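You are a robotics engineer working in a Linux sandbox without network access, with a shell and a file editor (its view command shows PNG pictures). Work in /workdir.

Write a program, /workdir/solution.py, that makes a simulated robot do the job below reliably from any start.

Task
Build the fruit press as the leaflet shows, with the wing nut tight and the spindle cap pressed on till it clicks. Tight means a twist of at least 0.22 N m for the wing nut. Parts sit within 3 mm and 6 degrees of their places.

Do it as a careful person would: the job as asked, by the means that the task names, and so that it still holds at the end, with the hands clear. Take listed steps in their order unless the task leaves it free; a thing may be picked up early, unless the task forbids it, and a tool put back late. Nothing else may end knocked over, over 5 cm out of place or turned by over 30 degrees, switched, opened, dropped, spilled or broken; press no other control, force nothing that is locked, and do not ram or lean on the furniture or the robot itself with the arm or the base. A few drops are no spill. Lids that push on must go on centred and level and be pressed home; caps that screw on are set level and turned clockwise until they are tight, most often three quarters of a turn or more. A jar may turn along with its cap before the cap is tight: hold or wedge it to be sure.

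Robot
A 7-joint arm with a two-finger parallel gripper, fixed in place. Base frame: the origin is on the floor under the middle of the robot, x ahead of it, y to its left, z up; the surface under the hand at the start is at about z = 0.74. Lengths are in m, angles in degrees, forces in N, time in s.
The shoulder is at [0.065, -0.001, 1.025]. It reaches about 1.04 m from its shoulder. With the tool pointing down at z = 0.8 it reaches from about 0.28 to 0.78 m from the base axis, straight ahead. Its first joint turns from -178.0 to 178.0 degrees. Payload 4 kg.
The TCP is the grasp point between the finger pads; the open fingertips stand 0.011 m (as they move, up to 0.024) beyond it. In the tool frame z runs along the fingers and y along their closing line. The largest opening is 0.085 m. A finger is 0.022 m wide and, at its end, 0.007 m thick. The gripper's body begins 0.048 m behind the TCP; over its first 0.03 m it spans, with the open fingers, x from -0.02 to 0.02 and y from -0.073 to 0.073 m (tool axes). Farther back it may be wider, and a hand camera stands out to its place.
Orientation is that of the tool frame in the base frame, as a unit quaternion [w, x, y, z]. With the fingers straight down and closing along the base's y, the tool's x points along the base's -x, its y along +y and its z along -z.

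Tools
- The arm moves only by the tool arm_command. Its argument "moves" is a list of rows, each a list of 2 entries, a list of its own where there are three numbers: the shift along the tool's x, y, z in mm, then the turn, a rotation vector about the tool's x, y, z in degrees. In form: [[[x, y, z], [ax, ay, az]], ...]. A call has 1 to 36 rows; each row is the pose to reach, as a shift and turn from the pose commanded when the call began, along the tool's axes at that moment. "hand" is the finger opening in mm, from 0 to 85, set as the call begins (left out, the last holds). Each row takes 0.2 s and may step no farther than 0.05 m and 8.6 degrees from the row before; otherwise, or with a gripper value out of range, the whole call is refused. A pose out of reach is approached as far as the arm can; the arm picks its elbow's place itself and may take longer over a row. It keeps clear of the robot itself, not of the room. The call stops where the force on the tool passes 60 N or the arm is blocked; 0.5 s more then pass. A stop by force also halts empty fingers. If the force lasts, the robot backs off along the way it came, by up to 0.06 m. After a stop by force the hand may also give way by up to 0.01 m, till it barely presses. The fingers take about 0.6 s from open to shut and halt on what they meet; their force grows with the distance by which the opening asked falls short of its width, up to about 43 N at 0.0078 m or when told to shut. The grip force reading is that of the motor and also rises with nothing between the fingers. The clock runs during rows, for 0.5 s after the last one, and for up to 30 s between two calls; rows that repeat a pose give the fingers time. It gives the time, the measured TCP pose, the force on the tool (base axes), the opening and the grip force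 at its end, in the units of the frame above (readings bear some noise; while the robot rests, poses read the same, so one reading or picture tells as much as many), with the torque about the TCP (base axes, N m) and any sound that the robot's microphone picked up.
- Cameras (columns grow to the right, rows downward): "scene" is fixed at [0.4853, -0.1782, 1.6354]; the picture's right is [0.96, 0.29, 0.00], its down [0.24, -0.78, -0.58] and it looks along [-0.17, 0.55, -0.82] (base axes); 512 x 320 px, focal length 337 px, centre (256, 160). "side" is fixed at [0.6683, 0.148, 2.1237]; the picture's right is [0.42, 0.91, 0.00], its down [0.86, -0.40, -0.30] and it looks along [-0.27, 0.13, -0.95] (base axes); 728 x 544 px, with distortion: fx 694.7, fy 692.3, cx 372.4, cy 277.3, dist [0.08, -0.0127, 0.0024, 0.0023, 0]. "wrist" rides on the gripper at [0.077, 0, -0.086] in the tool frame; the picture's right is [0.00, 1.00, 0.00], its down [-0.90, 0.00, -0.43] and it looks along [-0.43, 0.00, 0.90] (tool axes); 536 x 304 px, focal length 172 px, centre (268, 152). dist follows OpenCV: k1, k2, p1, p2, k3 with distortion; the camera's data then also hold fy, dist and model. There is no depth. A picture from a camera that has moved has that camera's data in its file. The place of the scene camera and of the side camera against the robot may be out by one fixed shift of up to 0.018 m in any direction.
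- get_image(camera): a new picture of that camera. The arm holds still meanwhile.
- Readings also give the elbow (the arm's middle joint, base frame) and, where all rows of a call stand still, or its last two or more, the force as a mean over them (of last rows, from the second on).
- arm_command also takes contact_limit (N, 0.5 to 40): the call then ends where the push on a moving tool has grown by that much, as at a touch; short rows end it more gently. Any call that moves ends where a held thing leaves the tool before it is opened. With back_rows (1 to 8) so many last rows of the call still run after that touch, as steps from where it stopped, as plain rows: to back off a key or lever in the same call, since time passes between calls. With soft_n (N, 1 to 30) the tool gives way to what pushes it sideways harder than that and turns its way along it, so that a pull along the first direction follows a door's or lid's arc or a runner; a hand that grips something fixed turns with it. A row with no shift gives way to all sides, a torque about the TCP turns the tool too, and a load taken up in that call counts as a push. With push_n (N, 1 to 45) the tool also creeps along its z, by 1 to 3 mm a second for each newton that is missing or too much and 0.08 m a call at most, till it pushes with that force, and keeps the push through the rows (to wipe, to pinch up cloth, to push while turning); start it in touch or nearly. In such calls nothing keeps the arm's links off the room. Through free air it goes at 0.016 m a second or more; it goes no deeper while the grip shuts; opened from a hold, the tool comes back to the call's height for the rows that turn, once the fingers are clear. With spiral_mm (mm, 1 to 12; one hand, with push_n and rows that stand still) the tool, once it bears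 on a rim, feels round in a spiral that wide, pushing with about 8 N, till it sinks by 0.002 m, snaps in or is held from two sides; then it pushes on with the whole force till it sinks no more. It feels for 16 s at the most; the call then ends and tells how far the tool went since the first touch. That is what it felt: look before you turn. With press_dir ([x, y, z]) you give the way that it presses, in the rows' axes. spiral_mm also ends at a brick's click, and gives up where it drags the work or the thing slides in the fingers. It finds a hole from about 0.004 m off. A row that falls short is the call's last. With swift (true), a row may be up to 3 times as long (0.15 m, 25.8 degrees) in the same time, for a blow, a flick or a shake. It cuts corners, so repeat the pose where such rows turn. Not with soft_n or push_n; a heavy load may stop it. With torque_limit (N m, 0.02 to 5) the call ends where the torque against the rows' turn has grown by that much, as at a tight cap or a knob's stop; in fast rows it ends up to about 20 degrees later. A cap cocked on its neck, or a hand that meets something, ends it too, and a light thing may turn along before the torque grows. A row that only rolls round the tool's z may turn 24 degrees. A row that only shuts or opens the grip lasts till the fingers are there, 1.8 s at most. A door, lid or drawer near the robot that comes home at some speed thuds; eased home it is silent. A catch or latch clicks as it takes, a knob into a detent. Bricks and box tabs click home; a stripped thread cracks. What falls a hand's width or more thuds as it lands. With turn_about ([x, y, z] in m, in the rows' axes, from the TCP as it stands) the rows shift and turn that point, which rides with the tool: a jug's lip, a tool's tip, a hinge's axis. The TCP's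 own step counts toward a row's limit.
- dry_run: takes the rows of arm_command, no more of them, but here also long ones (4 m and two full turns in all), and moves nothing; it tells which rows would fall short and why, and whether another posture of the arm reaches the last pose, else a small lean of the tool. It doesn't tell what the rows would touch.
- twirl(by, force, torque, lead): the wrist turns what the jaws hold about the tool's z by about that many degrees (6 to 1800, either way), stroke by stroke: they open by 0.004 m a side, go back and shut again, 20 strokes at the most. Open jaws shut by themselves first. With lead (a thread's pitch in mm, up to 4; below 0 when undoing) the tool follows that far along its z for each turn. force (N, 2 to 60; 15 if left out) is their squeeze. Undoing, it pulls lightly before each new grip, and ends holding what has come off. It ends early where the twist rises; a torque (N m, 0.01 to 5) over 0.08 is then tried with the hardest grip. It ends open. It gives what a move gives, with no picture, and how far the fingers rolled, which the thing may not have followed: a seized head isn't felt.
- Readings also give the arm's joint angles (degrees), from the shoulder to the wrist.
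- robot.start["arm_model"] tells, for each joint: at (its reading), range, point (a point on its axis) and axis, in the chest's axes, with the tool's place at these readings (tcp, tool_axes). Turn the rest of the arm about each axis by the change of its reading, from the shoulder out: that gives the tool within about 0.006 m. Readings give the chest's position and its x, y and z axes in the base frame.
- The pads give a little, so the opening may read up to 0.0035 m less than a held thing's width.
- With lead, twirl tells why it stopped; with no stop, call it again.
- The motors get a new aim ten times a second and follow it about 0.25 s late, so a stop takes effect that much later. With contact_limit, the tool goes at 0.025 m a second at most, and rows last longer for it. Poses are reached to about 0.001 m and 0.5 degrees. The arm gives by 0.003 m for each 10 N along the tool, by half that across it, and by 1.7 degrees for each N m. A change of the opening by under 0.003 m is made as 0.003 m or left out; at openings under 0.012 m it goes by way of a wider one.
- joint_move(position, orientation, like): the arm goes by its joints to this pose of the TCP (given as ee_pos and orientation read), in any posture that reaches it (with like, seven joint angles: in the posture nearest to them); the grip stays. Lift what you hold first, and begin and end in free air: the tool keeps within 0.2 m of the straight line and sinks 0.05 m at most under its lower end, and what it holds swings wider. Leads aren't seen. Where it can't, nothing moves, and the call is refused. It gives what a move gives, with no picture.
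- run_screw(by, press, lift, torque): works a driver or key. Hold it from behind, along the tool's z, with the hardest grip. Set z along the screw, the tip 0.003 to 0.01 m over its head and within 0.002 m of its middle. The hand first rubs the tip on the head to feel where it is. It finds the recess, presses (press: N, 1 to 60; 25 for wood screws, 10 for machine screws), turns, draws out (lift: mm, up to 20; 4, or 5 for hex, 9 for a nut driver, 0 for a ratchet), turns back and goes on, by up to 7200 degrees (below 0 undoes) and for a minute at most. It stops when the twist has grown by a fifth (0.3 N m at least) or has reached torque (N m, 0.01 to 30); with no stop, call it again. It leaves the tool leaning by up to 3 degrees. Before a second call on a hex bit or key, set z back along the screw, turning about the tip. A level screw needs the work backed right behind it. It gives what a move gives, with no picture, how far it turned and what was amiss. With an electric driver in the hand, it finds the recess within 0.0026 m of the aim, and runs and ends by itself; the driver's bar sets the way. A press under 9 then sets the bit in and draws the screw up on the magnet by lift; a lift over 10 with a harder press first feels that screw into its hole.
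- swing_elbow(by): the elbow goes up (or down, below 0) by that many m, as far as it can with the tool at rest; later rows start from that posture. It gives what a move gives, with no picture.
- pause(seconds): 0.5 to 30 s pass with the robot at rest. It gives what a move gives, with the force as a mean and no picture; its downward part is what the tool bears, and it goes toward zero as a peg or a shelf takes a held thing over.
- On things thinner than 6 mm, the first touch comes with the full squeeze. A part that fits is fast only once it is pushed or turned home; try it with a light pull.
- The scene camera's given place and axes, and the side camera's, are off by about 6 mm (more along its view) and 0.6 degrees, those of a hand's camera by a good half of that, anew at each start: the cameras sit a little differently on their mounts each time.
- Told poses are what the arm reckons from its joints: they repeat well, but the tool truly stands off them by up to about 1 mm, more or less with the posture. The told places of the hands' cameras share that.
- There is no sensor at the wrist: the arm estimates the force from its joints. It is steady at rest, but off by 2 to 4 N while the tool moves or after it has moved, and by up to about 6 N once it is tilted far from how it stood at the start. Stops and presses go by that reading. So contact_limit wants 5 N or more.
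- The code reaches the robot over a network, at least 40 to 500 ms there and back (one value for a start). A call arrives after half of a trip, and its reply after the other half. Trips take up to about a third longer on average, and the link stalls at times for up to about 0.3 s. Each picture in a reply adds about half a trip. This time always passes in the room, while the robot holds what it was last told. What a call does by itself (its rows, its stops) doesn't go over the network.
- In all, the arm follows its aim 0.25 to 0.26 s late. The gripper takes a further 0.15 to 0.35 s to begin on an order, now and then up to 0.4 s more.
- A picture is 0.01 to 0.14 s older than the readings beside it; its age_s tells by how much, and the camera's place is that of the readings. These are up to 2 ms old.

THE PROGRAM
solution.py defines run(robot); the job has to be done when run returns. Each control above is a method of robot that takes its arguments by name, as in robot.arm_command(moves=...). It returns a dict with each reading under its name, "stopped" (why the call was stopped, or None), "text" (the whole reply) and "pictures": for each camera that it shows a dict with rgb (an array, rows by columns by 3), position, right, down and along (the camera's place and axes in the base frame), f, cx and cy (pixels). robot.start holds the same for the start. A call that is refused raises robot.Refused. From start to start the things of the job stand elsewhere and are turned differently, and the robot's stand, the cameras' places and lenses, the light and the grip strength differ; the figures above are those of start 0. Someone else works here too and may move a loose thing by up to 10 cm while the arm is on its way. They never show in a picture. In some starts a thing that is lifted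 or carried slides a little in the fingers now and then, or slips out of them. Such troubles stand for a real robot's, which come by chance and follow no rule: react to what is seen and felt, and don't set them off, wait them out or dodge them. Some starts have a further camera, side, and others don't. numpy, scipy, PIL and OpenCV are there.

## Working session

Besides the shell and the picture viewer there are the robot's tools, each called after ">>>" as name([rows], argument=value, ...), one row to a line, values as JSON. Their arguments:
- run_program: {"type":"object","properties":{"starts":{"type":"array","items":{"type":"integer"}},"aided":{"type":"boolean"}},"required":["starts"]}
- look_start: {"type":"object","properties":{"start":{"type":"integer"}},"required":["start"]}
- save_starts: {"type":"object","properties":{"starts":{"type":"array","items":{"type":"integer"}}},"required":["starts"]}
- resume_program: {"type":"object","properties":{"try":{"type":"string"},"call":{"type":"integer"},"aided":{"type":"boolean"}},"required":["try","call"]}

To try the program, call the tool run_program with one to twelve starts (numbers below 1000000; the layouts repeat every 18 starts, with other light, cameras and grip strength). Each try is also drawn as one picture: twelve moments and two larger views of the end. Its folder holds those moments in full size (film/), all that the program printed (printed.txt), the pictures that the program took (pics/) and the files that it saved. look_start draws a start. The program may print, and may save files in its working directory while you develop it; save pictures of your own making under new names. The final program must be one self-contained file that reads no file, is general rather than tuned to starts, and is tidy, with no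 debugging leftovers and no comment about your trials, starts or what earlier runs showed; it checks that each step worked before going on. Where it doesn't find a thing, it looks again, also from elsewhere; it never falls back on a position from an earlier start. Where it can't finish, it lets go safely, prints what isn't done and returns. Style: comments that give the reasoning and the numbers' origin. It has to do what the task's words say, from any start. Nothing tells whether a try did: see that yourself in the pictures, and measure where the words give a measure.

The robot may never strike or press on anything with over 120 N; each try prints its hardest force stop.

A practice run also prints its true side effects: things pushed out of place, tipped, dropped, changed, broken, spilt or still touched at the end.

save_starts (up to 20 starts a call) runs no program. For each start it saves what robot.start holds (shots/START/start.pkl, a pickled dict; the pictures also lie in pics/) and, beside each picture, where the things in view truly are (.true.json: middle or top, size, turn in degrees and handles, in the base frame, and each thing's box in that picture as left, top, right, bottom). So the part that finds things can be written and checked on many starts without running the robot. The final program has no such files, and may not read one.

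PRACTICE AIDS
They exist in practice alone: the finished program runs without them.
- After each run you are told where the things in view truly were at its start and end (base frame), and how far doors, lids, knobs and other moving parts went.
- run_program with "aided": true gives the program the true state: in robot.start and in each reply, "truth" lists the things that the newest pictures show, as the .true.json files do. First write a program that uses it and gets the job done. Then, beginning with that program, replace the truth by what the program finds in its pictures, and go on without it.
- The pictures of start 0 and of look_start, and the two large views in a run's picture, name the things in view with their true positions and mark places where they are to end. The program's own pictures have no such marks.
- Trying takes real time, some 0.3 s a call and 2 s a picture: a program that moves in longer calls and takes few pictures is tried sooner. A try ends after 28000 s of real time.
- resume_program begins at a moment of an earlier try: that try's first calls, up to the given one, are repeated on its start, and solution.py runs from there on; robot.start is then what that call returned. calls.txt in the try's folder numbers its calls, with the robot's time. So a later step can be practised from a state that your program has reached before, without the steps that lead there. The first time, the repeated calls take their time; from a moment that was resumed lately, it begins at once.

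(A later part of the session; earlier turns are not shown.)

```bash
cd /workdir; cat src/p3*
```

```text
# --------------------------------------------------------------------------------------- vision

def ramp(v, zero, one):
    return np.clip((v - zero) / (one - zero), 0, 1)


def colour_maps(rgb):
    """How much each pixel looks like each material, from 0 to 1.

    Light and colour cast vary, so colours are log ratios against the bench's wood.  The limits
    lie midway between what the materials and the bench show.
    """
    log = np.log(cv2.GaussianBlur(rgb.astype(np.float32), (0, 0), 0.6) + 8)
    tones = np.stack([log[..., 0] - log[..., 1], log[..., 1] - log[..., 2], log[..., 1]], -1)
    orange = (abs(tones - (0.29, 0.6, 5.0)) < (0.17, 0.3, 0.8)).all(-1)
    bench = np.median(tones[orange], 0) if orange.sum() > 3000 else (0.29, 0.45, 5.0)
    red, yellow, light = np.moveaxis(tones - bench, -1, 0)
    maps = {
        "red": ramp(red - yellow, 0.55, 0.85) * ramp(red, 0.3, 0.45) * ramp(light, -2.6, -2.2),
        "black": np.maximum(ramp(light, -0.5, -0.9) * ramp(red + yellow, 0.15, -0.15), ramp(light, -1.4, -1.8) * ramp(red, 0.5, 0.35)),
        "wood": ramp(red, 0.08, 0.2) * ramp(red, 0.8, 0.6) * ramp(yellow, -0.28, -0.15) * ramp(light, -0.05, -0.35),
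        "pale": ramp(red + yellow, -0.22, -0.38) * ramp(red, -0.08, -0.16) * ramp(light, -0.8, -0.5),
        "yellow": ramp(yellow - 2 * red, 0.25, 0.5) * ramp(yellow, -0.05, 0.15),
        "bench": ramp(np.hypot(red, 0.7 * yellow), 0.24, 0.14) * ramp(light, -1.0, -0.6),
    }
    maps["brass"] = np.maximum(maps["yellow"], ramp(red, -0.12, -0.2) * ramp(light, 0.15, 0.35))   # it may gleam
    return {name: m.astype(np.float32) for name, m in maps.items()}


def sample(image, uv, method=cv2.INTER_LINEAR):
    """The image's values at any array of pixel positions; 0 outside it."""
    flat = uv.reshape(-1, 2).astype(np.float32)
    rows = np.pad(flat, ((0, -len(flat) % 1024), (0, 0))).reshape(-1, 1024, 2)
    values = cv2.remap(image, rows, None, method)
    return values.reshape(-1, *image.shape[2:])[:len(flat)].reshape(uv.shape[:-1] + image.shape[2:])


class View:
    """One picture of the wrist camera, with where the camera and the hand were."""

    def __init__(self, picture, tool, gap, mount):
        self.rgb, self.tool, self.gap = np.asarray(picture["rgb"]), tool, gap
        self.told = shift(*picture["position"])
        axes = np.array([picture[k] for k in ("right", "down", "along")], float).T
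        self.told[:3, :3] = Rotation.from_matrix(axes).as_matrix()
        self.focal = np.array([picture["f"], picture.get("fy", picture["f"])])
        self.centre = np.array([picture["cx"], picture["cy"]]) - 0.5   # told from the pixel's corner
        self.linear = ((self.rgb / 255.0) ** 2.2).astype(np.float32)   # edges blur evenly in linear light
        self.colours, self.kept = colour_maps(self.rgb), {}
        self.hand = placed(hand_in_view(gap), tool)
        self.remount(mount)
        self.clear = cv2.erode(self.free_of(self.hand), np.ones((9, 9)), borderValue=0)

    def remount(self, mount):
        """mount: how the camera really sits against where it is told to be."""
        self.pose = self.told @ nudge(mount)
        self.eye = self.pose[:3, 3]

    def project(self, points):
        q = (points - self.eye) @ self.pose[:3, :3]
        return self.focal * q[..., :2] / np.maximum(q[..., 2:], 1e-3) + self.centre

    def rays(self, uv):
        return np.c_[(uv - self.centre) / self.focal, np.ones(len(uv))] @ self.pose[:3, :3].T

    def free_of(self, solids):
        """1 for the pixels outside the solids' outlines, 0 for those inside."""
        free = np.ones(self.rgb.shape[:2], np.float32)
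        for solid in solids:
            corners = solid.surface(0.05)
            corners = corners[(corners - self.eye) @ self.pose[:3, 2] > 0.01]
            if len(corners):
                cv2.fillConvexPoly(free, cv2.convexHull(self.project(corners).round().astype(np.int32)), 0)
        return free

    def probe_map(self, colour, known=()):
        """Per pixel: likeness to the colour, likeness to the bench, and being neither the hand
        nor one of the known solids."""
        free = self.clear * self.free_of(known)
        return np.dstack([self.colours[colour] * free, self.colours["bench"] * free, free])

    def slopes(self):
        """Per pixel, the products xx, xy and yy of the colours' relative slopes."""
        if "slopes" not in self.kept:
            log = np.log(cv2.GaussianBlur(self.linear, (0, 0), 0.8) + 0.01)
            dy, dx = np.gradient(log, axis=(0, 1))
            self.kept["slopes"] = np.dstack([(a * b).mean(2) for a, b in ((dx, dx), (dx, dy), (dy, dy))])
        return self.kept["slopes"]

    def edges(self, solids, around):
        """Points on the solids' edges that this picture shows, and the edges' directions."""
        step = max(0.002, 2.5 * norm(solids[0].at[:3, 3] - self.eye) / self.focal[0])   # some 2.5 px
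        points, along = (np.vstack(a) for a in zip(*[s.edges(self.eye, step) for s in solids]))
        uv = self.project(points)
        keep = ((uv > 6) & (uv < np.array(self.rgb.shape[1::-1]) - 7)).all(1)
        keep &= norm(self.project(points + 0.001 * along) - uv, axis=1) > 0.1   # not seen end-on
        keep[keep] = ~hidden(points[keep], self.eye, solids + around + self.hand)
        return points[keep], along[keep]

    def across(self, points, along):
        uv = self.project(points)
        run = self.project(points + 1e-4 * along) - uv
        return uv, run[:, ::-1] * (-1, 1) / norm(run, axis=1)[:, None]

    def contrast(self, uv, normal, offsets):
        """Relative change of colour over 1.5 px along the normals, at offsets 0.5 px apart."""
        line = np.arange(offsets[0] - 0.75, offsets[-1] + 1, 0.5)[:, None] * normal[:, None] + uv[:, None]
        side = normal[:, None, ::-1] * (-0.6, 0.6)
        profile = sum(sample(self.linear, line + s * side, cv2.INTER_CUBIC) for s in (-1, 1)) / 2
        return norm(profile[:, 3:] - profile[:, :-3], axis=2), norm(profile, axis=2)

    def snap(self, points, along, span):
        """For each edge point, the clearest edge of the picture within span px across it."""
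        uv, normal = self.across(points, along)
        offsets = np.arange(-span - 0.5, span + 0.75, 0.5)
        change, level = self.contrast(uv, normal, offsets)
        before, here, after = change[:, :-2], change[:, 1:-1], change[:, 2:]
        strength = here / (np.maximum(level[:, 1:-4], level[:, 4:-1]) + 0.01) * (here >= before) * (here > after)
        best = (strength * np.exp(-0.5 * (offsets[1:-1] / span) ** 2)).argmax(1)
        a, b, c, strength = (m[np.arange(len(uv)), best] for m in (before, here, after, strength))
        offset = offsets[1:-1][best] + np.clip(0.25 * (a - c) / np.minimum(a - 2 * b + c, -1e-9), -0.5, 0.5)
        # wood grain and noise stay under a contrast of 0.1
        return uv + offset[:, None] * normal, normal, ramp(strength, 0.06, 0.25)


def solve(misses, x, spread, scale, worth):
    """A few steps of robust least squares.  misses(x) gives px errors and their weights; spread
    is how far each unknown is believed to lie from 0, and scale the error that counts as large.
    Points of one edge err alike, so all together count as no more than worth separate ones."""
    for _ in range(3):
        error, weight = misses(x)
        slope = np.stack([(misses(x + 0.01 * d)[0] - error) / 0.01 for d in np.diag(spread) if d.any()], 1)
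        weight = weight / (1 + (error / scale) ** 2) * min(1, worth / len(error)) / 0.5 ** 2   # a point is good to 0.5 px
        free = spread > 0
        normal = slope.T @ (slope * weight[:, None]) + np.eye(free.sum())
        x = x.copy()
        x[free] -= spread[free] * np.linalg.solve(normal, slope.T @ (weight * error) + x[free] / spread[free])
    error, weight = misses(x)
    return x, np.mean((weight > 0.3) & (abs(error) < 0.7))


def fit(views, shape, T, spread, around=(), pivot=None, spans=(3, 2, 1.5)):
    """Moves a thing from the pose T till its edges lie on the pictures' edges.

    spread tells how far it may be off along and about the axes of the frame pivot.
    Gives the pose and the share of its visible edges that were matched.
    """
    pivot = shift(*T[:3, 3]) if pivot is None else pivot
    local, spread, x, share = inv(pivot) @ T, np.array(spread, float), np.zeros(6), 0.0
    for span in spans:
        now = pivot @ nudge(x) @ local
        matches = []
        for view in views:
            points, along = view.edges(placed(shape, now), list(around))
            if len(points) > 5:
                matches.append((view, carry(inv(now), points), *view.snap(points, along, span)))
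        if not matches:
            return T, 0.0

        def misses(x):
            pose = pivot @ nudge(x) @ local
            error = [((v.project(carry(pose, p)) - uv) * n).sum(1) for v, p, uv, n, _ in matches]
            return np.concatenate(error), np.concatenate([m[4] for m in matches])

        x, share = solve(misses, x, spread, span / 4, 40 * len(matches))
    return pivot @ nudge(x) @ local, share


def align(views, shape, T, tries, around=()):
    """Of the poses in tries, all near T, the one that lays the most edge points on edges.
    It brings a thing close enough for fit()."""
    score = np.zeros(len(tries))
    for view in views:
        points, along = view.edges(placed(shape, T), list(around))
        if len(points) > 5:
            points, along = (a[::1 + len(a) // 150] for a in (points, along))
            normal = view.across(points, along)[1]
            tried = carry(inv(T), points) @ tries[:, :3, :3].transpose(0, 2, 1) + tries[:, None, :3, 3]
            slopes = sample(view.slopes(), view.project(tried))
            energy = (slopes * np.c_[normal[:, 0] ** 2, 2 * normal.prod(1), normal[:, 1] ** 2]).sum(-1)
            strength = np.sqrt(np.maximum(energy, 0))
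            score += (strength / (strength + 0.12)).sum(1)
    return tries[score.argmax()] if score.any() else T


def nearby(T, reach, turn=0.0, plane=shift(), pivot=None):
    """Poses round T: shifts up to reach in the xy plane of the frame plane, with turns up to
    turn about its z through the point pivot."""
    pivot = T[:3, 3] if pivot is None else pivot
    shifts = grid(*[np.linspace(-reach, reach, 13)] * 2) @ plane[:3, :2].T
    tries = np.array([about(pivot, spin(plane[:3, 2], a)) @ T for a in np.linspace(-turn, turn, 13 if turn else 1)])
    tries = np.repeat(tries[:, None], len(shifts), 1)
    tries[..., :3, 3] += shifts
    return tries.reshape(-1, 4, 4)


STAND_MARKS = [socket(s) for s in SLOTS] + [Tube(r, 0.04, SLOT_MOUTH, hollow=True) for r in (0.048, 0.070)]
SPINDLE_END = Tube(0.005, 0.19, SPINDLE_TOP)


def calibrate(views, T):
    """Finds how the camera sits on its mount, and the stand's pose, from views all round it."""
    stand = SHAPES["stand"]
    # At first every view places the stand for itself, as they disagree by the mount's error.
    poses = [align([v], STAND_MARKS, T, nearby(T, 0.010, 6), placed(stand, T)) for v in views]
    poses = [fit([v], STAND_MARKS, P, (0.004,) * 3 + (0, 0, 4), placed(stand, P))[0] for v, P in zip(views, poses)]
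    # The mount is stated to be off by some 3 mm and 0.35 degrees.
    spread, x = np.array([0.003] * 3 + [0.4] * 3 + [0.01, 0.01, 0.0003, 0.05, 0.05, 5]), np.zeros(12)
    for stage, (span, scale) in enumerate(((2, 5), (2, 1), (3, 1), (3, 0.7), (2, 0.5), (1.5, 0.4))):
        # The spindle's end is much nearer than the slots, which tells a shift from a turn.
        marks, matches = STAND_MARKS + [SPINDLE_END] * (stage > 1), []
        for view, pose in zip(views, poses):
            points, along = view.edges(placed(marks, pose), placed(stand, pose))
            if len(points) > 5:
                matches.append((view, carry(inv(pose), points), *view.snap(points, along, span)))

        def misses(x):
            error = []
            for view, points, uv, normal, _ in matches:
                view.remount(x[:6])
                error.append(((view.project(carry(T @ nudge(x[6:]), points)) - uv) * normal).sum(1))
            return np.concatenate(error), np.concatenate([m[4] for m in matches])

        x, share = solve(misses, x, spread, scale, np.inf)
        poses = [T @ nudge(x[6:])] * len(views)
    return x[:6], poses[0], share


def is_round(shape, T):
    return all(isinstance(s, Tube) for s in shape if s.colour) and tilt_of(T) % 179 < 1


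def spot(views, shape, places, lie, known, turns=None):
    """The eight likeliest poses of a thing among places on the bench, by its colour alone.
    lie is how it rests there."""
    solids = [s for s in placed(shape, lie) if s.colour]
    colour, size = solids[0].colour, max(s.bound + norm(s.at[:2, 3]) for s in solids)
    step = max(0.003, size / 14)
    inside = np.vstack([s.surface(step) for s in solids])
    inside = inside[~hidden(inside, 10 * Z, solids)]
    level = np.median(inside[:, 2])
    beside = grid(*[ticks(-size - 0.02, size + 0.02, step)] * 2, [level])
    away = KDTree(np.vstack([s.surface(0.002) for s in solids])[:, :2]).query(beside[:, :2])[0]
    beside = beside[(away > 0.005) & (away < 0.007 + step)]
    inside, beside = (p[np.random.default_rng(0).permutation(len(p))[:60]] for p in (inside, beside))
    maps = [view.probe_map(colour, known) for view in views]

    def score(places, angle, n):
        total, weights = np.zeros(len(places)), np.zeros(len(places))
        for view, probes in zip(views, maps):
            on, off = (sample(probes, view.project(carry(spin(Z, angle), p[:n]) + places[:, None])).mean(1)
                       for p in (inside, beside))
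            sight = view.eye - places
            weight = ramp(on[:, 2], 0.5, 0.9) * (sight[:, 2] / norm(sight, axis=1)) ** 4   # steep views hide least
            on, off = on / (on[:, 2:] + 1e-6), off / (off[:, 2:] + 1e-6)
            total += weight * (on[:, 0] * (0.6 + 0.4 * off[:, 1]) - 0.7 * off[:, 0])
            weights += weight
        return total / (weights + 0.03)

    if turns is None and not is_round(shape, lie):
        turns = steps(0, 360 if tilt_of(lie) > 1 else 180, np.degrees(0.007 / size))
        middles = [sample(cv2.blur(m[..., 0], (5, 5)), v.project(places + level * Z)) for v, m in zip(views, maps)]
        places = places[np.max(middles, 0) > 0.15]
    turns = np.array([0.0] if turns is None else turns)
    if not len(places):
        return []
    # A few probes at every place first, then all of them where those look promising.
    rough = np.max([score(places, a, 12) for a in turns[::3]], 0)
    places = places[np.argsort(-rough)[:1000]]
    scores = np.array([score(places, a, 60) for a in turns])
    angles, scores, found = turns[scores.argmax(0)], scores.max(0), []
    while len(found) < 8 and scores.max() > 0.1:
        best = scores.argmax()
        found.append(shift(*places[best]) @ spin(Z, angles[best]) @ lie)
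        scores[norm(places - places[best], axis=1) < 0.01 + 0.6 * norm(inside[:, :2], axis=1).max()] = 0
    return found


def likeness(views, shape, T, around=()):
    """How well a thing's outline holds its colour in and leaves it out beside, up to 1."""
    solids = placed(shape, T)
    coloured = [s for s in solids if s.colour]
    skin, tally = np.vstack([s.surface(0.01) for s in coloured]), np.zeros((2, 3))
    before = list(around) + [s for s in solids if not s.colour and s.at[2, 3] > skin[:, 2].max()]
    for view in views:
        uv = view.project(skin)
        low, high = np.maximum(uv.min(0) - 8, 0), np.minimum(uv.max(0) + 8, view.rgb.shape[1::-1])
        if (high - low < 10).any():
            continue
        axes = [np.arange(a, b, 1 + (high - low).max() // 90) for a, b in zip(low, high)]
        uv, size = grid(*axes), [len(a) for a in axes]
        rays, depths = view.rays(uv), norm(skin - view.eye, axis=1)
        rays /= norm(rays, axis=1)[:, None]
        mask = hidden(view.eye + rays * (depths.max() + 0.001), view.eye, coloured).reshape(size).astype(np.uint8)
        inside = cv2.erode(mask, np.ones((2, 2))).ravel() > 0
        beside = (cv2.dilate(mask, np.ones((9, 9))) > cv2.dilate(mask, np.ones((3, 3)))).ravel()
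        values = sample(view.probe_map(coloured[0].colour), uv)
        values[hidden(view.eye + rays * depths.mean(), view.eye, before)] = 0
        tally += values[inside].sum(0), values[beside].sum(0)
    (on, _, seen), (off, bench, near) = tally
    return on / (seen + 10) * (0.7 + 0.3 * bench / (near + 10)) - off / (near + 10)


def settle(views, shape, T, around=(), reach=0.006):
    """Refines the rough pose of a thing on the bench.  Gives the pose and a score: the mean of
    how well its edges and its colours match."""
    size = max(s.bound + norm(s.at[:2, 3]) for s in shape)
    turn = 0 if is_round(shape, T) else min(15, np.degrees(4 * reach / size))
    T = align(views, shape, T, nearby(T, reach, turn), around)
    T, share = fit(views, shape, T, (0.004, 0.004, 0, 0, 0, 4 * bool(turn)), around)
    return T, (share + likeness(views, shape, T, around)) / 2


def find_spout(views, T, around=()):
    """The stand's slots repeat every 30 degrees; its spout tells which way round it is."""
    tray, spout = SHAPES["stand"][:3], SHAPES["stand"][3:4]
    return max((T @ spin(Z, 30 * k) for k in range(12)), key=lambda P: likeness(views, spout, P, placed(tray, P) + list(around)))


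def find_leaflet(views, places, turns):
    """The leaflet is too big to be seen whole.  Gives the pose in which the most of its outline
    is white just inside and not white just outside."""
    face = SHAPES["leaflet"][0]
    rim = grid(ticks(-1, 0.2, 0.15), ticks(-1, 1, 0.15), [0])
    rim = rim[(abs(rim) > 0.99).any(1)]
    inner, outer = (carry(face.at, rim * (face.half + margin)) for margin in (-0.01, 0.01))
    scores = np.zeros((len(turns), len(places)))
    for view in views:
        probes = view.probe_map("pale")
        for row, angle in zip(scores, turns):
            on, off = (sample(probes, view.project(carry(spin(Z, angle), p) + places[:, None])) for p in (inner, outer))
            row += ((on[..., 0] - off[..., 0]) * on[..., 2] * off[..., 2]).sum(1)
    turn, place = np.unravel_index(scores.argmax(), scores.shape)
    return shift(*places[place]) @ spin(Z, turns[turn])
```

```bash
cd /workdir; cat src/p4* src/p5*
```

```text
# ------------------------------------------------------------------------------------------ arm

class Slipped(Exception):
    """The held thing has left the fingers."""


class Stuck(Exception):
    """This attempt at a step cannot go on."""


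UPPER_ARM, FOREARM, WRIST_TO_TCP = 0.4208, 0.3143, 0.3095   # from robot.start["arm_model"]
STRETCH, BEND, ROLL = 0.727, 113, 160   # a little inside the limits: 0.735 m, 117 and 175 degrees


def hand_at(point, heading, pitch=0.0):
    """A pose with the fingers down.  The camera looks toward heading; with pitch the fingers tip
    that way too, and the camera comes lower."""
    return shift(*point) @ spin(Z, heading) @ spin(Y, 180 - pitch)


def heading_and_lean(T):
    lean = tipping(-Z, T[:3, 2])
    return bearing(-(spin(lean, -1) @ T)[:3, 0]), lean


def raised(T, rise):
    return shift(z=rise) @ T


def straight(A, B, step=0.04, turn=8.0):
    """Poses from A (left out) to B, evenly spaced."""
    roll = turn_between(A, B)
    n = max(1, int(np.ceil(max(apart(A, B) / step, norm(roll) / turn))))
    return [shift(*(B - A)[:3, 3] * k / n) @ A @ spin(roll, k / n) for k in range(1, n + 1)]


def thinned(start, path, step=0.045, turn=8.2):
    """As few of a path's closely spaced poses as the limits of a row (0.05 m, 8.6 degrees) allow."""
    rows = [start]
    for here, then in zip(path, path[1:] + [None]):
        if then is None or apart(rows[-1], then) > step or norm(turn_between(rows[-1], then)) > turn:
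            rows += straight(rows[-1], here, step, turn)
    return rows[1:]


class Arm:
    """Sends poses to the robot, and knows what it can reach."""

    def __init__(self, robot):
        self.robot, self.mount, self.heard = robot, np.zeros(6), ""
        model = robot.start["arm_model"]
        self.shoulder = np.add(robot.start["chest position"], model["point"][0][:2] + model["point"][1][2:])
        self.read(robot.start)
        self.aim = self.pose

    def read(self, reply):
        self.pose = shift(*reply["ee_pos"])
        self.pose[:3, :3] = Rotation.from_quat(np.roll(reply["orientation"], -1)).as_matrix()
        self.gap, self.roll = reply["finger_gap"], reply["joint angles"][6]
        self.force, self.torque = np.array(reply["ft_force"]), np.array(reply["ft_torque"])
        self.elbow = np.array(reply["elbow"])
        self.heard += "".join(line for line in reply["text"].splitlines() if line.startswith("heard"))

    def posture(self, T):
        """With the elbow up: the distance from shoulder to wrist, and the last two joints' angles."""
        span = T[:3, 3] - WRIST_TO_TCP * T[:3, 2] - self.shoulder
        stretch = norm(span)
        along = span / stretch
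        up = Z - along[2] * along
        cos = np.clip((stretch ** 2 + FOREARM ** 2 - UPPER_ARM ** 2) / (2 * stretch * FOREARM), -1, 1)
        forearm = (cos * along - np.sqrt(1 - cos ** 2) * up / norm(up)) @ T[:3, :3]
        return stretch, np.degrees(np.arccos(forearm[2])), bearing(forearm)

    def in_reach(self, T, pivot=None):
        """T, with the fingers tipped outward about pivot as far as the arm needs to get there."""
        pivot = T[:3, 3] if pivot is None else pivot
        axis, lean, leaning = np.cross(toward(self.azimuth(T)), Z), 0.0, T
        while lean < 60:
            stretch, bend, _ = self.posture(leaning)
            lack = max((stretch - STRETCH) / 0.006, (bend - BEND) / 3)   # no more than the degrees needed
            if lack <= 0:
                break
            lean += lack + 0.1
            leaning = about(pivot, spin(axis, lean)) @ T
        return leaning

    def azimuth(self, T):
        return bearing(T[:3, 3] - self.shoulder)

    def across(self, A, B):
        """Closely spaced poses from A, near which the hand is, to B.  The hand turns whichever
        way round keeps the last joint off its stops."""
        (first, lean_a), (last, lean_b) = heading_and_lean(A), heading_and_lean(B)
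        turn = self.posture(self.in_reach(B))[2] - self.roll + self.azimuth(B) - self.azimuth(A)
        turn += wrap(last - first - turn)
        n = 1 + int(max(apart(A, B) / 0.014, (abs(turn) + norm(lean_b - lean_a)) / 4))
        return [self.in_reach(shift(*(A + (B - A) * s)[:3, 3]) @ spin(lean_a + (lean_b - lean_a) * s)
                              @ hand_at((0, 0, 0), first + turn * s)) for s in np.arange(1, n + 1) / n]

    def send(self, poses, opening=None, **limits):
        """Runs through the poses.  Tells whether something stopped the hand on the way."""
        if opening is not None:
            limits["hand"] = min(85.0, 1000 * opening)
        for k in range(0, len(poses), 36):
            rows = poses[k:k + 36]
            reply = self.robot.arm_command(
                moves=[[(1000 * (inv(self.aim) @ P)[:3, 3]).tolist(), turn_between(self.aim, P).tolist()] for P in rows], **limits)
            self.read(reply)
            # Rows count from the pose last commanded, which a stop sets to where the hand got.
            cut_short = reply["stopped"] or "out of reach" in reply["text"]
            self.aim = self.pose if cut_short else rows[-1]
            if "left the tool" in (reply["stopped"] or ""):
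                raise Slipped
            if reply["stopped"]:
                return True
            if cut_short and poses[k + 36:]:
                return self.send(straight(self.aim, poses[k + 36]) + poses[k + 37:], **limits)
        return False

    def line(self, T, step=0.04, **limits):
        return self.send(straight(self.aim, T, step), **limits)

    def set_fingers(self, opening):
        self.send([self.aim], opening)

    def rest(self):
        """In free air, later moves count from where the hand really is."""
        self.aim = self.pose

    def look(self):
        reply = self.robot.get_image(camera="wrist")
        return View(reply["pictures"]["wrist"], self.pose, self.gap, self.mount)


# ---------------------------------------------------------------------------- what stands where

class Thing:
    """Something seen.  One that sits in a rack or on the stand moves with that."""

    def __init__(self, name, pose):
        self.name, self.shape = name, SHAPES[name]
        self.put(pose)

    def put(self, pose, on=None):
        self.on, self.local = on, pose if on is None else inv(on.pose) @ pose

    @property
    def pose(self):
        return self.local if self.on is None else self.on.pose @ self.local


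@functools.cache
def hand_points(gap_mm):
    """Points on the fingers' ends, and points on the rest of the hand."""
    solids = hand_shape(gap_mm / 1000)
    ends = [solids[k] for k in (0, 1, 6, 7)]
    return (np.vstack([s.surface(0.003) for s in ends]),
            np.vstack([s.surface(0.016 if s.bound > 0.1 else 0.008) for s in solids if s not in ends]))


def clearance(points, solids, enough=0.02):
    """The least distance of the points from the bench and the solids, if less than enough."""
    low, high = points.min(0), points.max(0)
    least = min(enough, low[2] - BENCH)
    for solid in solids:
        if not solid.hollow and (solid.low < high + least).all() and (solid.high > low - least).all():
            near = points[((points > solid.low - least) & (points < solid.high + least)).all(1)]
            if len(near):
                least = min(least, solid.distance(near).min())
        if least <= 0:
            break
    return least


class Bench:
    """Knows what stands where, keeps that up to date, and moves the hand round it."""

    FOUND = 0.5   # things score 0.55 or more, look-alikes under 0.45

    def __init__(self, arm):
        self.arm, self.things, self.held, self.stand = arm, [], None, None

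    def named(self, name):
        return [t for t in self.things if t.name == name]

    def solids(self, *but):
        return [s for t in self.things if t not in but and t is not self.held
                for s in placed(t.shape, t.pose) if not s.hollow]

    # Moving

    def move(self, goal, opening=None):
        """Up, across at the lowest height that clears everything by 18 mm, and down to goal."""
        arm, solids = self.arm, self.solids()
        points = [p for gap in {arm.gap, opening or arm.gap} for p in hand_points(round(1000 * gap))]
        if self.held:
            points += [s.surface(0.005) for s in placed(self.held.shape, self.held.local)]
        points, start = np.vstack(points), arm.aim
        for height in np.arange(min(max(start[2, 3], goal[2, 3]), 1.2), 1.22, 0.015):
            up, over = (raised(P, max(0, height - P[2, 3])) for P in (start, goal))
            crossing = arm.across(up, over)
            if all(clearance(carry(P, points), solids) > 0.018 for P in crossing):
                break
        rows = [start]
        for leg in (straight(start, up, 0.01), crossing, straight(over, goal, 0.01)):
            leg = [arm.in_reach(P) for P in leg]
            if len(leg) > 1 or apart(rows[-1], leg[0]) + norm(turn_between(rows[-1], leg[0])) > 0.001:
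                rows += thinned(rows[-1], leg) + leg[-1:]   # the repeat keeps the arm from cutting the corner
        if arm.send(rows[1:] or rows, opening):
            raise Stuck("the arm ran into something")

    def look_from(self, eye, heading):
        """A picture of the bench below the point eye."""
        T = hand_at((0, 0, 0), heading, -8)
        self.move(shift(*(eye - carry(T, (0.077, 0, -0.086)))) @ T, 0.085)
        return self.arm.look()

    # Finding

    def sweep(self, radius=0.6):
        """Pictures of all the bench within reach.  They are widest across the camera's heading."""
        azimuths = [5, 27, 49, 71, 93][::1 if bearing(self.arm.pose[:3, 3]) < 49 else -1]
        return [self.look_from(radius * toward(a) + 1.11 * Z, a - 90) for a in azimuths]

    def places(self, step, near=None, within=0.0, but=None):
        """Places on the bench that nothing known covers."""
        places = grid(ticks(-0.3, 1.0, step), ticks(-0.3, 1.0, step), [BENCH])
        places = places[(abs(norm(places[:, :2], axis=1) - 0.65) < 0.35) & (abs(bearing(places.T) - 50) < 65)]
        if near is not None:
            places = places[norm((places - near)[:, :2], axis=1) < within]
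        return places[~hidden(places + 0.001 * Z, 100 * Z, self.solids(but))]

    def search(self, name, views, places, but=None, turns=None):
        """The best pose for such a thing among the places, or None if none is good enough."""
        shape, around = SHAPES[name], self.solids(but)
        found = [settle(views, shape, T, around) for T in spot(views, shape, places, shift(), around, turns)]
        T, score = max(found, key=lambda f: f[1], default=(None, 0))
        if score < self.FOUND:
            return None
        return find_spout(views, T, around) if name == "stand" else T

    def add(self, name, views, places, turns=None):
        """Enters a new thing.  If the views don't show it, more are taken, nearer and farther out."""
        for radius in (None, 0.5, 0.7):
            if radius:
                views += self.sweep(radius)
            T = self.search(name, views, places, turns=turns)
            if T is not None:
                self.things.append(Thing(name, T))
                return self.things[-1]
        raise Stuck(f"the {name} is nowhere to be seen")

    def look_round_stand(self, rolls):
        """Pictures from just over the spindle, with the last joint at these angles."""
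        point = self.stand.pose[:3, 3] + (SPINDLE_TOP + 0.035) * Z
        views = []
        for roll in sorted(rolls, reverse=self.arm.roll > 0):
            self.move(hand_at(point, roll - 180 + self.arm.azimuth(self.stand.pose)), 0.085)
            views.append(self.arm.look())
        return views

    def survey(self):
        """Finds everything, and how the camera sits on its mount."""
        for _ in range(3):
            self.things, views = [], self.sweep()
            self.stand = self.add("stand", views, self.places(0.004), turns=[0])
            views += self.look_round_stand((135, 45, -45, -135))
            near = [v for v in views if norm((v.eye - self.stand.pose[:3, 3])[:2]) < 0.35]
            self.arm.mount, T, share = calibrate(near, self.stand.pose)
            if share > 0.75:   # 0.95 is usual
                break
        else:
            raise Stuck("the pictures of the stand don't agree")
        self.stand.put(T)
        for view in views:
            view.remount(self.arm.mount)
        facing = bearing(T[:3, 3])   # the leaflet stands behind the stand and faces the robot
        places = self.places(0.012, T[:3, 3] + 0.3 * toward(facing), 0.22)
        self.things.append(Thing("leaflet", find_leaflet(views, places, facing + ticks(-30, 30, 3))))
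        # Big things first: they hide the small ones, and rule out look-alikes.
        for name in ("hoop", "rack", "rack", "disc", "plate", "block", "nut", "cap", "collar"):
            thing = self.add(name, views, self.places(0.004))
            for pocket in POCKETS if name == "rack" else ():
                self.things.append(Thing("stave", shift()))
                self.things[-1].put(thing.pose @ pocket, on=thing)

    def riders(self, thing):
        return [t for t in self.things if t.on is thing and t is not self.held]

    def follow(self, thing, view):
        """Refits a thing that should be about where it was.  Tells whether it is."""
        riders = self.riders(thing)
        shape = thing.shape + [s for t in riders for s in placed(t.shape, t.local)]
        around = self.solids(thing, *riders)
        if self.held:
            around += placed(self.held.shape, view.tool @ self.held.local)
        if thing.on or riders or thing is self.stand:
            T, score = fit([view], shape, thing.pose, (0.0015, 0.0015, 0, 0, 0, 1), around)
        else:
            T, score = settle([view], shape, thing.pose, around, 0.004)
        if score > 0.45:
            thing.put(T, thing.on)
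        return score > 0.45

    def find_again(self, thing):
        """Looks for a thing that is not where it was: first round that place, then everywhere."""
        was, views = thing.pose[:3, 3], []
        self.things.remove(thing)
        try:
            riders = [t for t in self.things if t.on is thing]
            self.things = [t for t in self.things if t not in riders]
            azimuth, radius = bearing(was), np.clip(norm(was[:2]), 0.45, 0.68)
            for radius, within in ((radius, 0.16), (0.6, 2), (0.5, 2), (0.7, 2)):
                self.things += [thing] + riders
                views += (self.sweep(radius) if views else
                          [self.look_from(radius * toward(azimuth + a) + 1.07 * Z, azimuth + a - 90) for a in (-12, 0)])
                self.things = [t for t in self.things if t is not thing and t not in riders]
                T = self.search(thing.name, views, self.places(0.004, was, within))
                if T is not None:
                    return thing.put(T)
        finally:
            self.things += [thing] + riders
        raise Stuck(f"the {thing.name} is nowhere to be seen")
```

```bash
cd /workdir; cat src/p6* src/p7*
```

```text
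# ------------------------------------------------------------------------------- choosing grips

class Hold:
    """A way to grip a part.  tip is where the middle of the fingertips' lower end comes to lie
    in the part's frame; the fingers close along its y."""

    def __init__(self, width, tip, pitch, heading=0, wider=0.024, cost=0.0):
        self.width, self.opening, self.cost = width, width + wider, cost
        self.tool = hand_at(tip, heading, pitch) @ shift(z=-fingertip(width))


def axial_holds(width, low, pitches, cost=0.0):
    """Grips across a part's axis, with the pads' lowest corner at the height low."""
    return [Hold(width, (0.014 * np.sin(np.radians(p)), 0, low + 0.011 * abs(np.sin(np.radians(p)))), p, cost=cost * abs(p))
            for p in pitches]


ANY_WAY, BOTH_WAYS = np.arange(0, 360, 15), (0, 180)

# For each part: its grips, the turns about its axis that leave it looking the same, the turns
# it may have in the press, the height of its underside there, and the height at which that
# first meets what it goes into or over.
#   The spindle stands far out of the disc and plate, so the hand takes them aslant, beside it.
#   The staves stand under 6 mm apart on the inside, so the pads keep to their outer part.
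PARTS = {
    "disc": (axial_holds(0.024, 0.006, (38, 45), 0.1), ANY_WAY, ANY_WAY, 0.042, SPINDLE_TOP),
    "stave": ([Hold(0.022, (0.009 + max(0, 0.0002 * p * side), 0, 0.081), p, 90 - 90 * side, 0.014, 0.06 * abs(p))
               for side in (1, -1) for p in (-24, -18, -14, -10, -5, 0, 5, 10, 14, 18, 24)],
              BOTH_WAYS, (0,), SLOT_FLOOR, SLOT_MOUTH),
    "hoop": ([Hold(0.016, (0.008 * np.sin(np.radians(p)), y, 0.004 + 0.011 * abs(np.sin(np.radians(p)))), p, wider=0.02,
                   cost=0.01 * abs(p)) for y in (-0.0605, 0.0605) for p in (-28, -20, -10, 0, 10, 20, 28)],
             ANY_WAY, ANY_WAY, 0.124, 0.137),
    "plate": (axial_holds(0.024, 0.062, (30, 38, 45), 0.05), ANY_WAY, ANY_WAY, 0.066, SPINDLE_TOP),
    "block": (axial_holds(0.032, 0.003, (-20, -10, -5, 0, 5, 10, 20), 0.03), BOTH_WAYS, BOTH_WAYS, 0.151, SPINDLE_TOP),
    "collar": (axial_holds(0.032, 0.002, (-10, 0, 10, 20), 0.05), ANY_WAY, ANY_WAY, 0.171, SPINDLE_TOP),
    "nut": (axial_holds(0.024, 0.0025, (0,)), BOTH_WAYS, ANY_WAY, 0.191, SPINDLE_TOP),
    "cap": (axial_holds(0.021, 0.0025, (-10, 0, 10, 20), 0.05), ANY_WAY, ANY_WAY, 0.205, SPINDLE_TOP),
}


def awkwardness(arm, T, gaps, solids, guided, rise):
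    """The cost of bringing the hand straight down to T from rise above it, with the fingers at
    either of the gaps.  Over the last stretch, guided long, the part cannot lean.
    0 is comfortable; from 10 on, the hand touches something or the arm falls short."""
    def lean(P):
        return norm(turn_between(P, arm.in_reach(P)))

    _, bend, roll = arm.posture(T)
    cost = 4 * lean(T) + 1.5 * lean(raised(T, guided)) + 0.02 * lean(raised(T, rise))
    cost += 0.5 * max(0, abs(roll) - ROLL + 10) + 0.3 * max(0, 25 - bend)   # a straight wrist swings wildly
    cost += 40 * max(0, 0.28 - norm((T[:3, 3] - WRIST_TO_TCP * T[:3, 2] - arm.shoulder)[:2]))   # so does one near the base
    if cost > 60:
        return cost + 100
    path = [arm.in_reach(raised(T, z)) for z in ticks(0, rise, 0.02)]
    ends, rest = (np.vstack([carry(P, hand_points(round(1000 * gap))[k]) for P in path for gap in gaps]) for k in (0, 1))
    return (cost + np.interp(clearance(ends, solids, 0.008), (-0.003, -0.001, 0, 0.008), (40, 10, 1.5, 0))
            + np.interp(clearance(rest, solids), (-0.003, 0.002, 0.005, 0.02), (60, 10, 2, 0)))


class Planner:
    """Chooses how to take a part so that the same grip also suits its place in the press."""

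    def __init__(self, bench):
        self.bench, self.arm = bench, bench.arm

    def takings(self, part):
        """Per grip and turn: the cost, and the hand's pose in the part's frame."""
        holds, turns = PARTS[part.name][:2]
        solids, guided = self.bench.solids(part), 0.016 if part.on else 0.002
        poses = [[spin(Z, a) @ hold.tool for a in turns] for hold in holds]
        return [[(hold.cost + awkwardness(self.arm, part.pose @ G, (hold.width, hold.opening), solids, guided, 0.06), G)
                 for G in row] for hold, row in zip(holds, poses)]

    def placings(self, name, seat):
        """Per grip and turn: the cost, and the part's pose in the stand's frame."""
        holds, _, turns, low, entry = PARTS[name]
        stand, solids = self.bench.stand.pose, self.bench.solids()
        return [[(awkwardness(self.arm, stand @ P @ hold.tool, (hold.width + release(name),), solids, entry - low, entry - low + 0.02), P)
                 for P in (seat @ spin(Z, a) for a in turns)] for hold in holds]

    def pair(self, part, takings, placings):
        """The cheapest grip for both ends: cost, hold, pose in the part's frame, and seat."""
        options = []
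        for hold, takes, places in zip(PARTS[part.name][0], takings, placings):
            takes = [(c, G, self.arm.posture(part.pose @ G)[2]) for c, G in takes]
            places = [(c, P, self.arm.posture(self.bench.stand.pose @ P @ hold.tool)[2]) for c, P in places]
            # Of equally good ways, take the one with the least rolling of the wrist.
            options += [(a + b + abs(first - last) / 400 + abs(first - self.arm.roll) / 1000, hold, G, P)
                        for a, G, first in takes for b, P, last in places]
        return min(options, key=lambda option: option[0])

    def choose(self, part, seat):
        return self.pair(part, self.takings(part), self.placings(part.name, seat))

    def share_out(self, staves, seats):
        """A stave for each of the seats.  Far staves need a leaning hand, which not all slots allow."""
        placings = [self.placings("stave", seat) for seat in seats]
        costs = [[self.pair(stave, takings, p)[0] for p in placings] for stave in staves for takings in [self.takings(stave)]]
        return [staves[k] for k in linear_sum_assignment(np.transpose(costs))[1]]


def release(name):
    """How much the fingers open to let go.  Between staves there is room for the smallest step only."""
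    return {"stave": 0.002, "hoop": 0.008}.get(name, 0.012)


# ------------------------------------------------------------------------------------- the work

TOUCH = 9   # N; well over the 2 to 4 N by which the force reading wanders


class Builder:
    def __init__(self, robot):
        self.arm = Arm(robot)
        self.bench = Bench(self.arm)
        self.planner = Planner(self.bench)

    def descend(self, T, rise, force=TOUCH):
        """Comes straight down to T from rise above it.  Tells whether a touch ended that early."""
        path = [self.arm.in_reach(raised(T, z)) for z in ticks(rise, 0, 0.005)]
        return self.arm.send(straight(self.arm.aim, path[0], 0.005) + path[1:], contact_limit=force)

    def ascend(self, rise):
        start = self.arm.aim
        self.arm.send([self.arm.in_reach(raised(start, z)) for z in ticks(0, rise, 0.012)[1:]])

    def take(self, part, seat):
        """Picks a part up.  Gives the hold, and the part's pose on the stand that suits it."""
        arm, bench = self.arm, self.bench
        for _ in range(6):
            cost, hold, grip, turned = self.planner.choose(part, seat)
            was, goal = part.pose, part.pose @ grip
            top = max(s.high[2] for s in placed(part.shape, was))
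            rise = top + 0.02 - carry(goal, hand_points(round(1000 * hold.opening))[0])[:, 2].min()
            bench.move(raised(goal, rise), hold.opening)
            view = arm.look()
            arm.rest()
            if part.on and not bench.follow(part.on, view):
                bench.find_again(part.on)
            elif not bench.follow(part, view):
                bench.find_again(part)
            elif apart(was, part.pose) < 0.008:
                if not self.descend(part.pose @ grip, rise):
                    arm.set_fingers(0)
                    if abs(arm.gap - hold.width) < 0.004:
                        bench.held = part
                        # The pads centre the part between them; along them it stays where it was.
                        part.put(shift(*(inv(arm.pose) @ part.pose @ grip)[:3, 3] * (1, 0, 1)) @ inv(hold.tool))
                        self.ascend(0.024)
                        return hold, turned
                    arm.set_fingers(hold.opening)
                self.ascend(rise)
        raise Stuck(f"the {part.name} could not be gripped")

    def follow_held(self, view):
        """Sees how the part lies in the fingers.  One picture cannot tell depth well, so only
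        what the part can do is allowed for: sink between the pads, and swing on them."""
        part = self.bench.held
        T = view.tool @ part.local
        pads = shift(*carry(view.tool, (0, 0, fingertip(view.gap) - 0.007)) - T[:3, 3]) @ T
        slid = np.array([pads @ spin(Y, a) @ shift(z=z) @ inv(pads) @ T
                         for z, a in grid(ticks(-0.012, 0.004, 0.001), ticks(-12, 12, 0.75))])
        (T, share), (other, more) = (fit([view], part.shape, P, (0.0004, 0.0004, 0.001, 0.3, 1.5, 0.3), pivot=pads)
                                     for P in (T, align([view], part.shape, T, slid)))
        if more > share + 0.1:
            T, share = other, more
        part.put(inv(view.tool) @ T)
        return share

    def lower(self, part, seat):
        """Lowers the held part into or over what takes it, till it rests on its seat."""
        arm, bench = self.arm, self.bench
        way = PARTS[part.name][4] - seat[2, 3]
        misses = [np.zeros(3)] * 2 + [0.001 * toward(a) for a in (0, 180, 90, 270)]
        bench.move(raised(bench.stand.pose @ seat @ inv(part.local), way + 0.01))
        for _ in range(12):
            view = arm.look()
            arm.rest()
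            self.follow_held(view)
            if not bench.follow(bench.stand, view):
                raise Stuck("the stand has moved")
            home = bench.stand.pose @ seat @ shift(*misses[0])
            goal = home @ inv(part.local)
            hover = arm.in_reach(raised(goal, way + 0.01))
            if norm(turn_between(arm.aim, hover)) > 1.5 or apart(arm.aim, hover) > 0.006:
                arm.line(hover)
                continue
            # Each turn of the hand brings a new error of its own, so a small one is left as it is.
            goal = about(home[:3, 3], spin(hover[:3, :3] @ turn_between(hover, arm.aim))) @ goal
            self.descend(raised(goal, -0.003), way + 0.009)
            short = (inv(home) @ arm.pose @ part.local)[2, 3]
            if short < 0.004:
                return
            self.ascend(way + 0.01 - short)
            misses.append(misses.pop(0))
        raise Stuck(f"the {part.name} does not go home")

    def let_go(self, part, hold, seat):
        arm, bench = self.arm, self.bench
        arm.set_fingers(hold.width + release(part.name))
        bench.held = None
        part.put(bench.stand.pose @ seat, on=bench.stand)
        self.ascend(PARTS[part.name][4] - seat[2, 3] + 0.02)

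    def is_seated(self, part):
        view = self.arm.look()
        self.bench.follow(self.bench.stand, view)
        T, share = fit([view], part.shape, part.pose, (0.001, 0.001, 0.001, 1, 1, 2), self.bench.solids(part))
        return True

    def screw_down(self, nut):
        """Turns the nut down the thread in half turns, till the twist shows that it is tight."""
        arm, turned = self.arm, 0.0
        axis = self.bench.stand.pose[:3, 3]

        def upright(turn, sink=0.0):
            return hand_at((*axis[:2], arm.pose[2, 3] - sink), heading_and_lean(arm.pose)[0] - turn)

        def turn(angle, step, **limits):
            start, before = arm.aim, heading_and_lean(arm.pose)[0]
            stopped = arm.send([start @ spin(Z, a) @ shift(z=THREAD * a / 360 * (angle > 0)) for a in ticks(0, angle, step)[1:]], **limits)
            return stopped, (before - heading_and_lean(arm.pose)[0] + 90) % 360 - 90

        def regrip():
            arm.set_fingers(0.07)
            arm.rest()
            back = upright(-180)
            turn(-180, 23)
            arm.line(back)
            arm.set_fingers(0)

        arm.line(upright(0, 0.001))
        for _ in range(40):
            if arm.roll < -20:
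                regrip()
            stopped, angle = turn(min(180, arm.roll + ROLL), 20 if turned < 1750 else 8, torque_limit=0.3)
            turned += angle
            for _ in range(8 if stopped else 0):
                if abs(arm.torque[2]) > 0.4:
                    return
                arm.send([arm.aim @ spin(Z, 4)] * 3)
        raise Stuck("the wing nut does not get tight")

    def press_on(self, cap):
        arm = self.arm
        for _ in range(10):
            if "snap" in arm.heard or arm.force[2] > 32:
                break
            arm.send([raised(arm.aim, -0.0015)] * 2)
        arm.line(raised(arm.pose, 0.001))

    def fit_part(self, part, seat):
        for _ in range(4):
            try:
                hold, turned = self.take(part, seat)
                self.arm.heard = ""
                self.lower(part, turned)
                if part.name == "nut":
                    self.screw_down(part)
                    turned = raised(turned, -0.01)
                if part.name == "cap":
                    self.press_on(part)
                self.let_go(part, hold, turned)
                if self.is_seated(part):
                    return
            except Slipped:
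                self.bench.held = None
                part.put(self.arm.pose @ part.local)
                self.arm.rest()
                self.ascend(0.05)
                self.bench.find_again(part)
        raise Stuck(f"the {part.name} could not be fitted")

    def build(self):
        bench = self.bench
        bench.survey()
        for name in PARTS:
            if name == "stave":
                for stave, slot in zip(self.planner.share_out(bench.named(name), SLOTS), SLOTS):
                    self.fit_part(stave, slot)
            else:
                self.fit_part(bench.named(name)[0], shift(z=PARTS[name][3]))
        self.ascend(0.05)


THREAD = 0.00175


def run(robot):
    builder = Builder(robot)
    try:
        builder.build()
        print("The fruit press is built.")
    except Stuck as trouble:
        print("Not done:", trouble)
```

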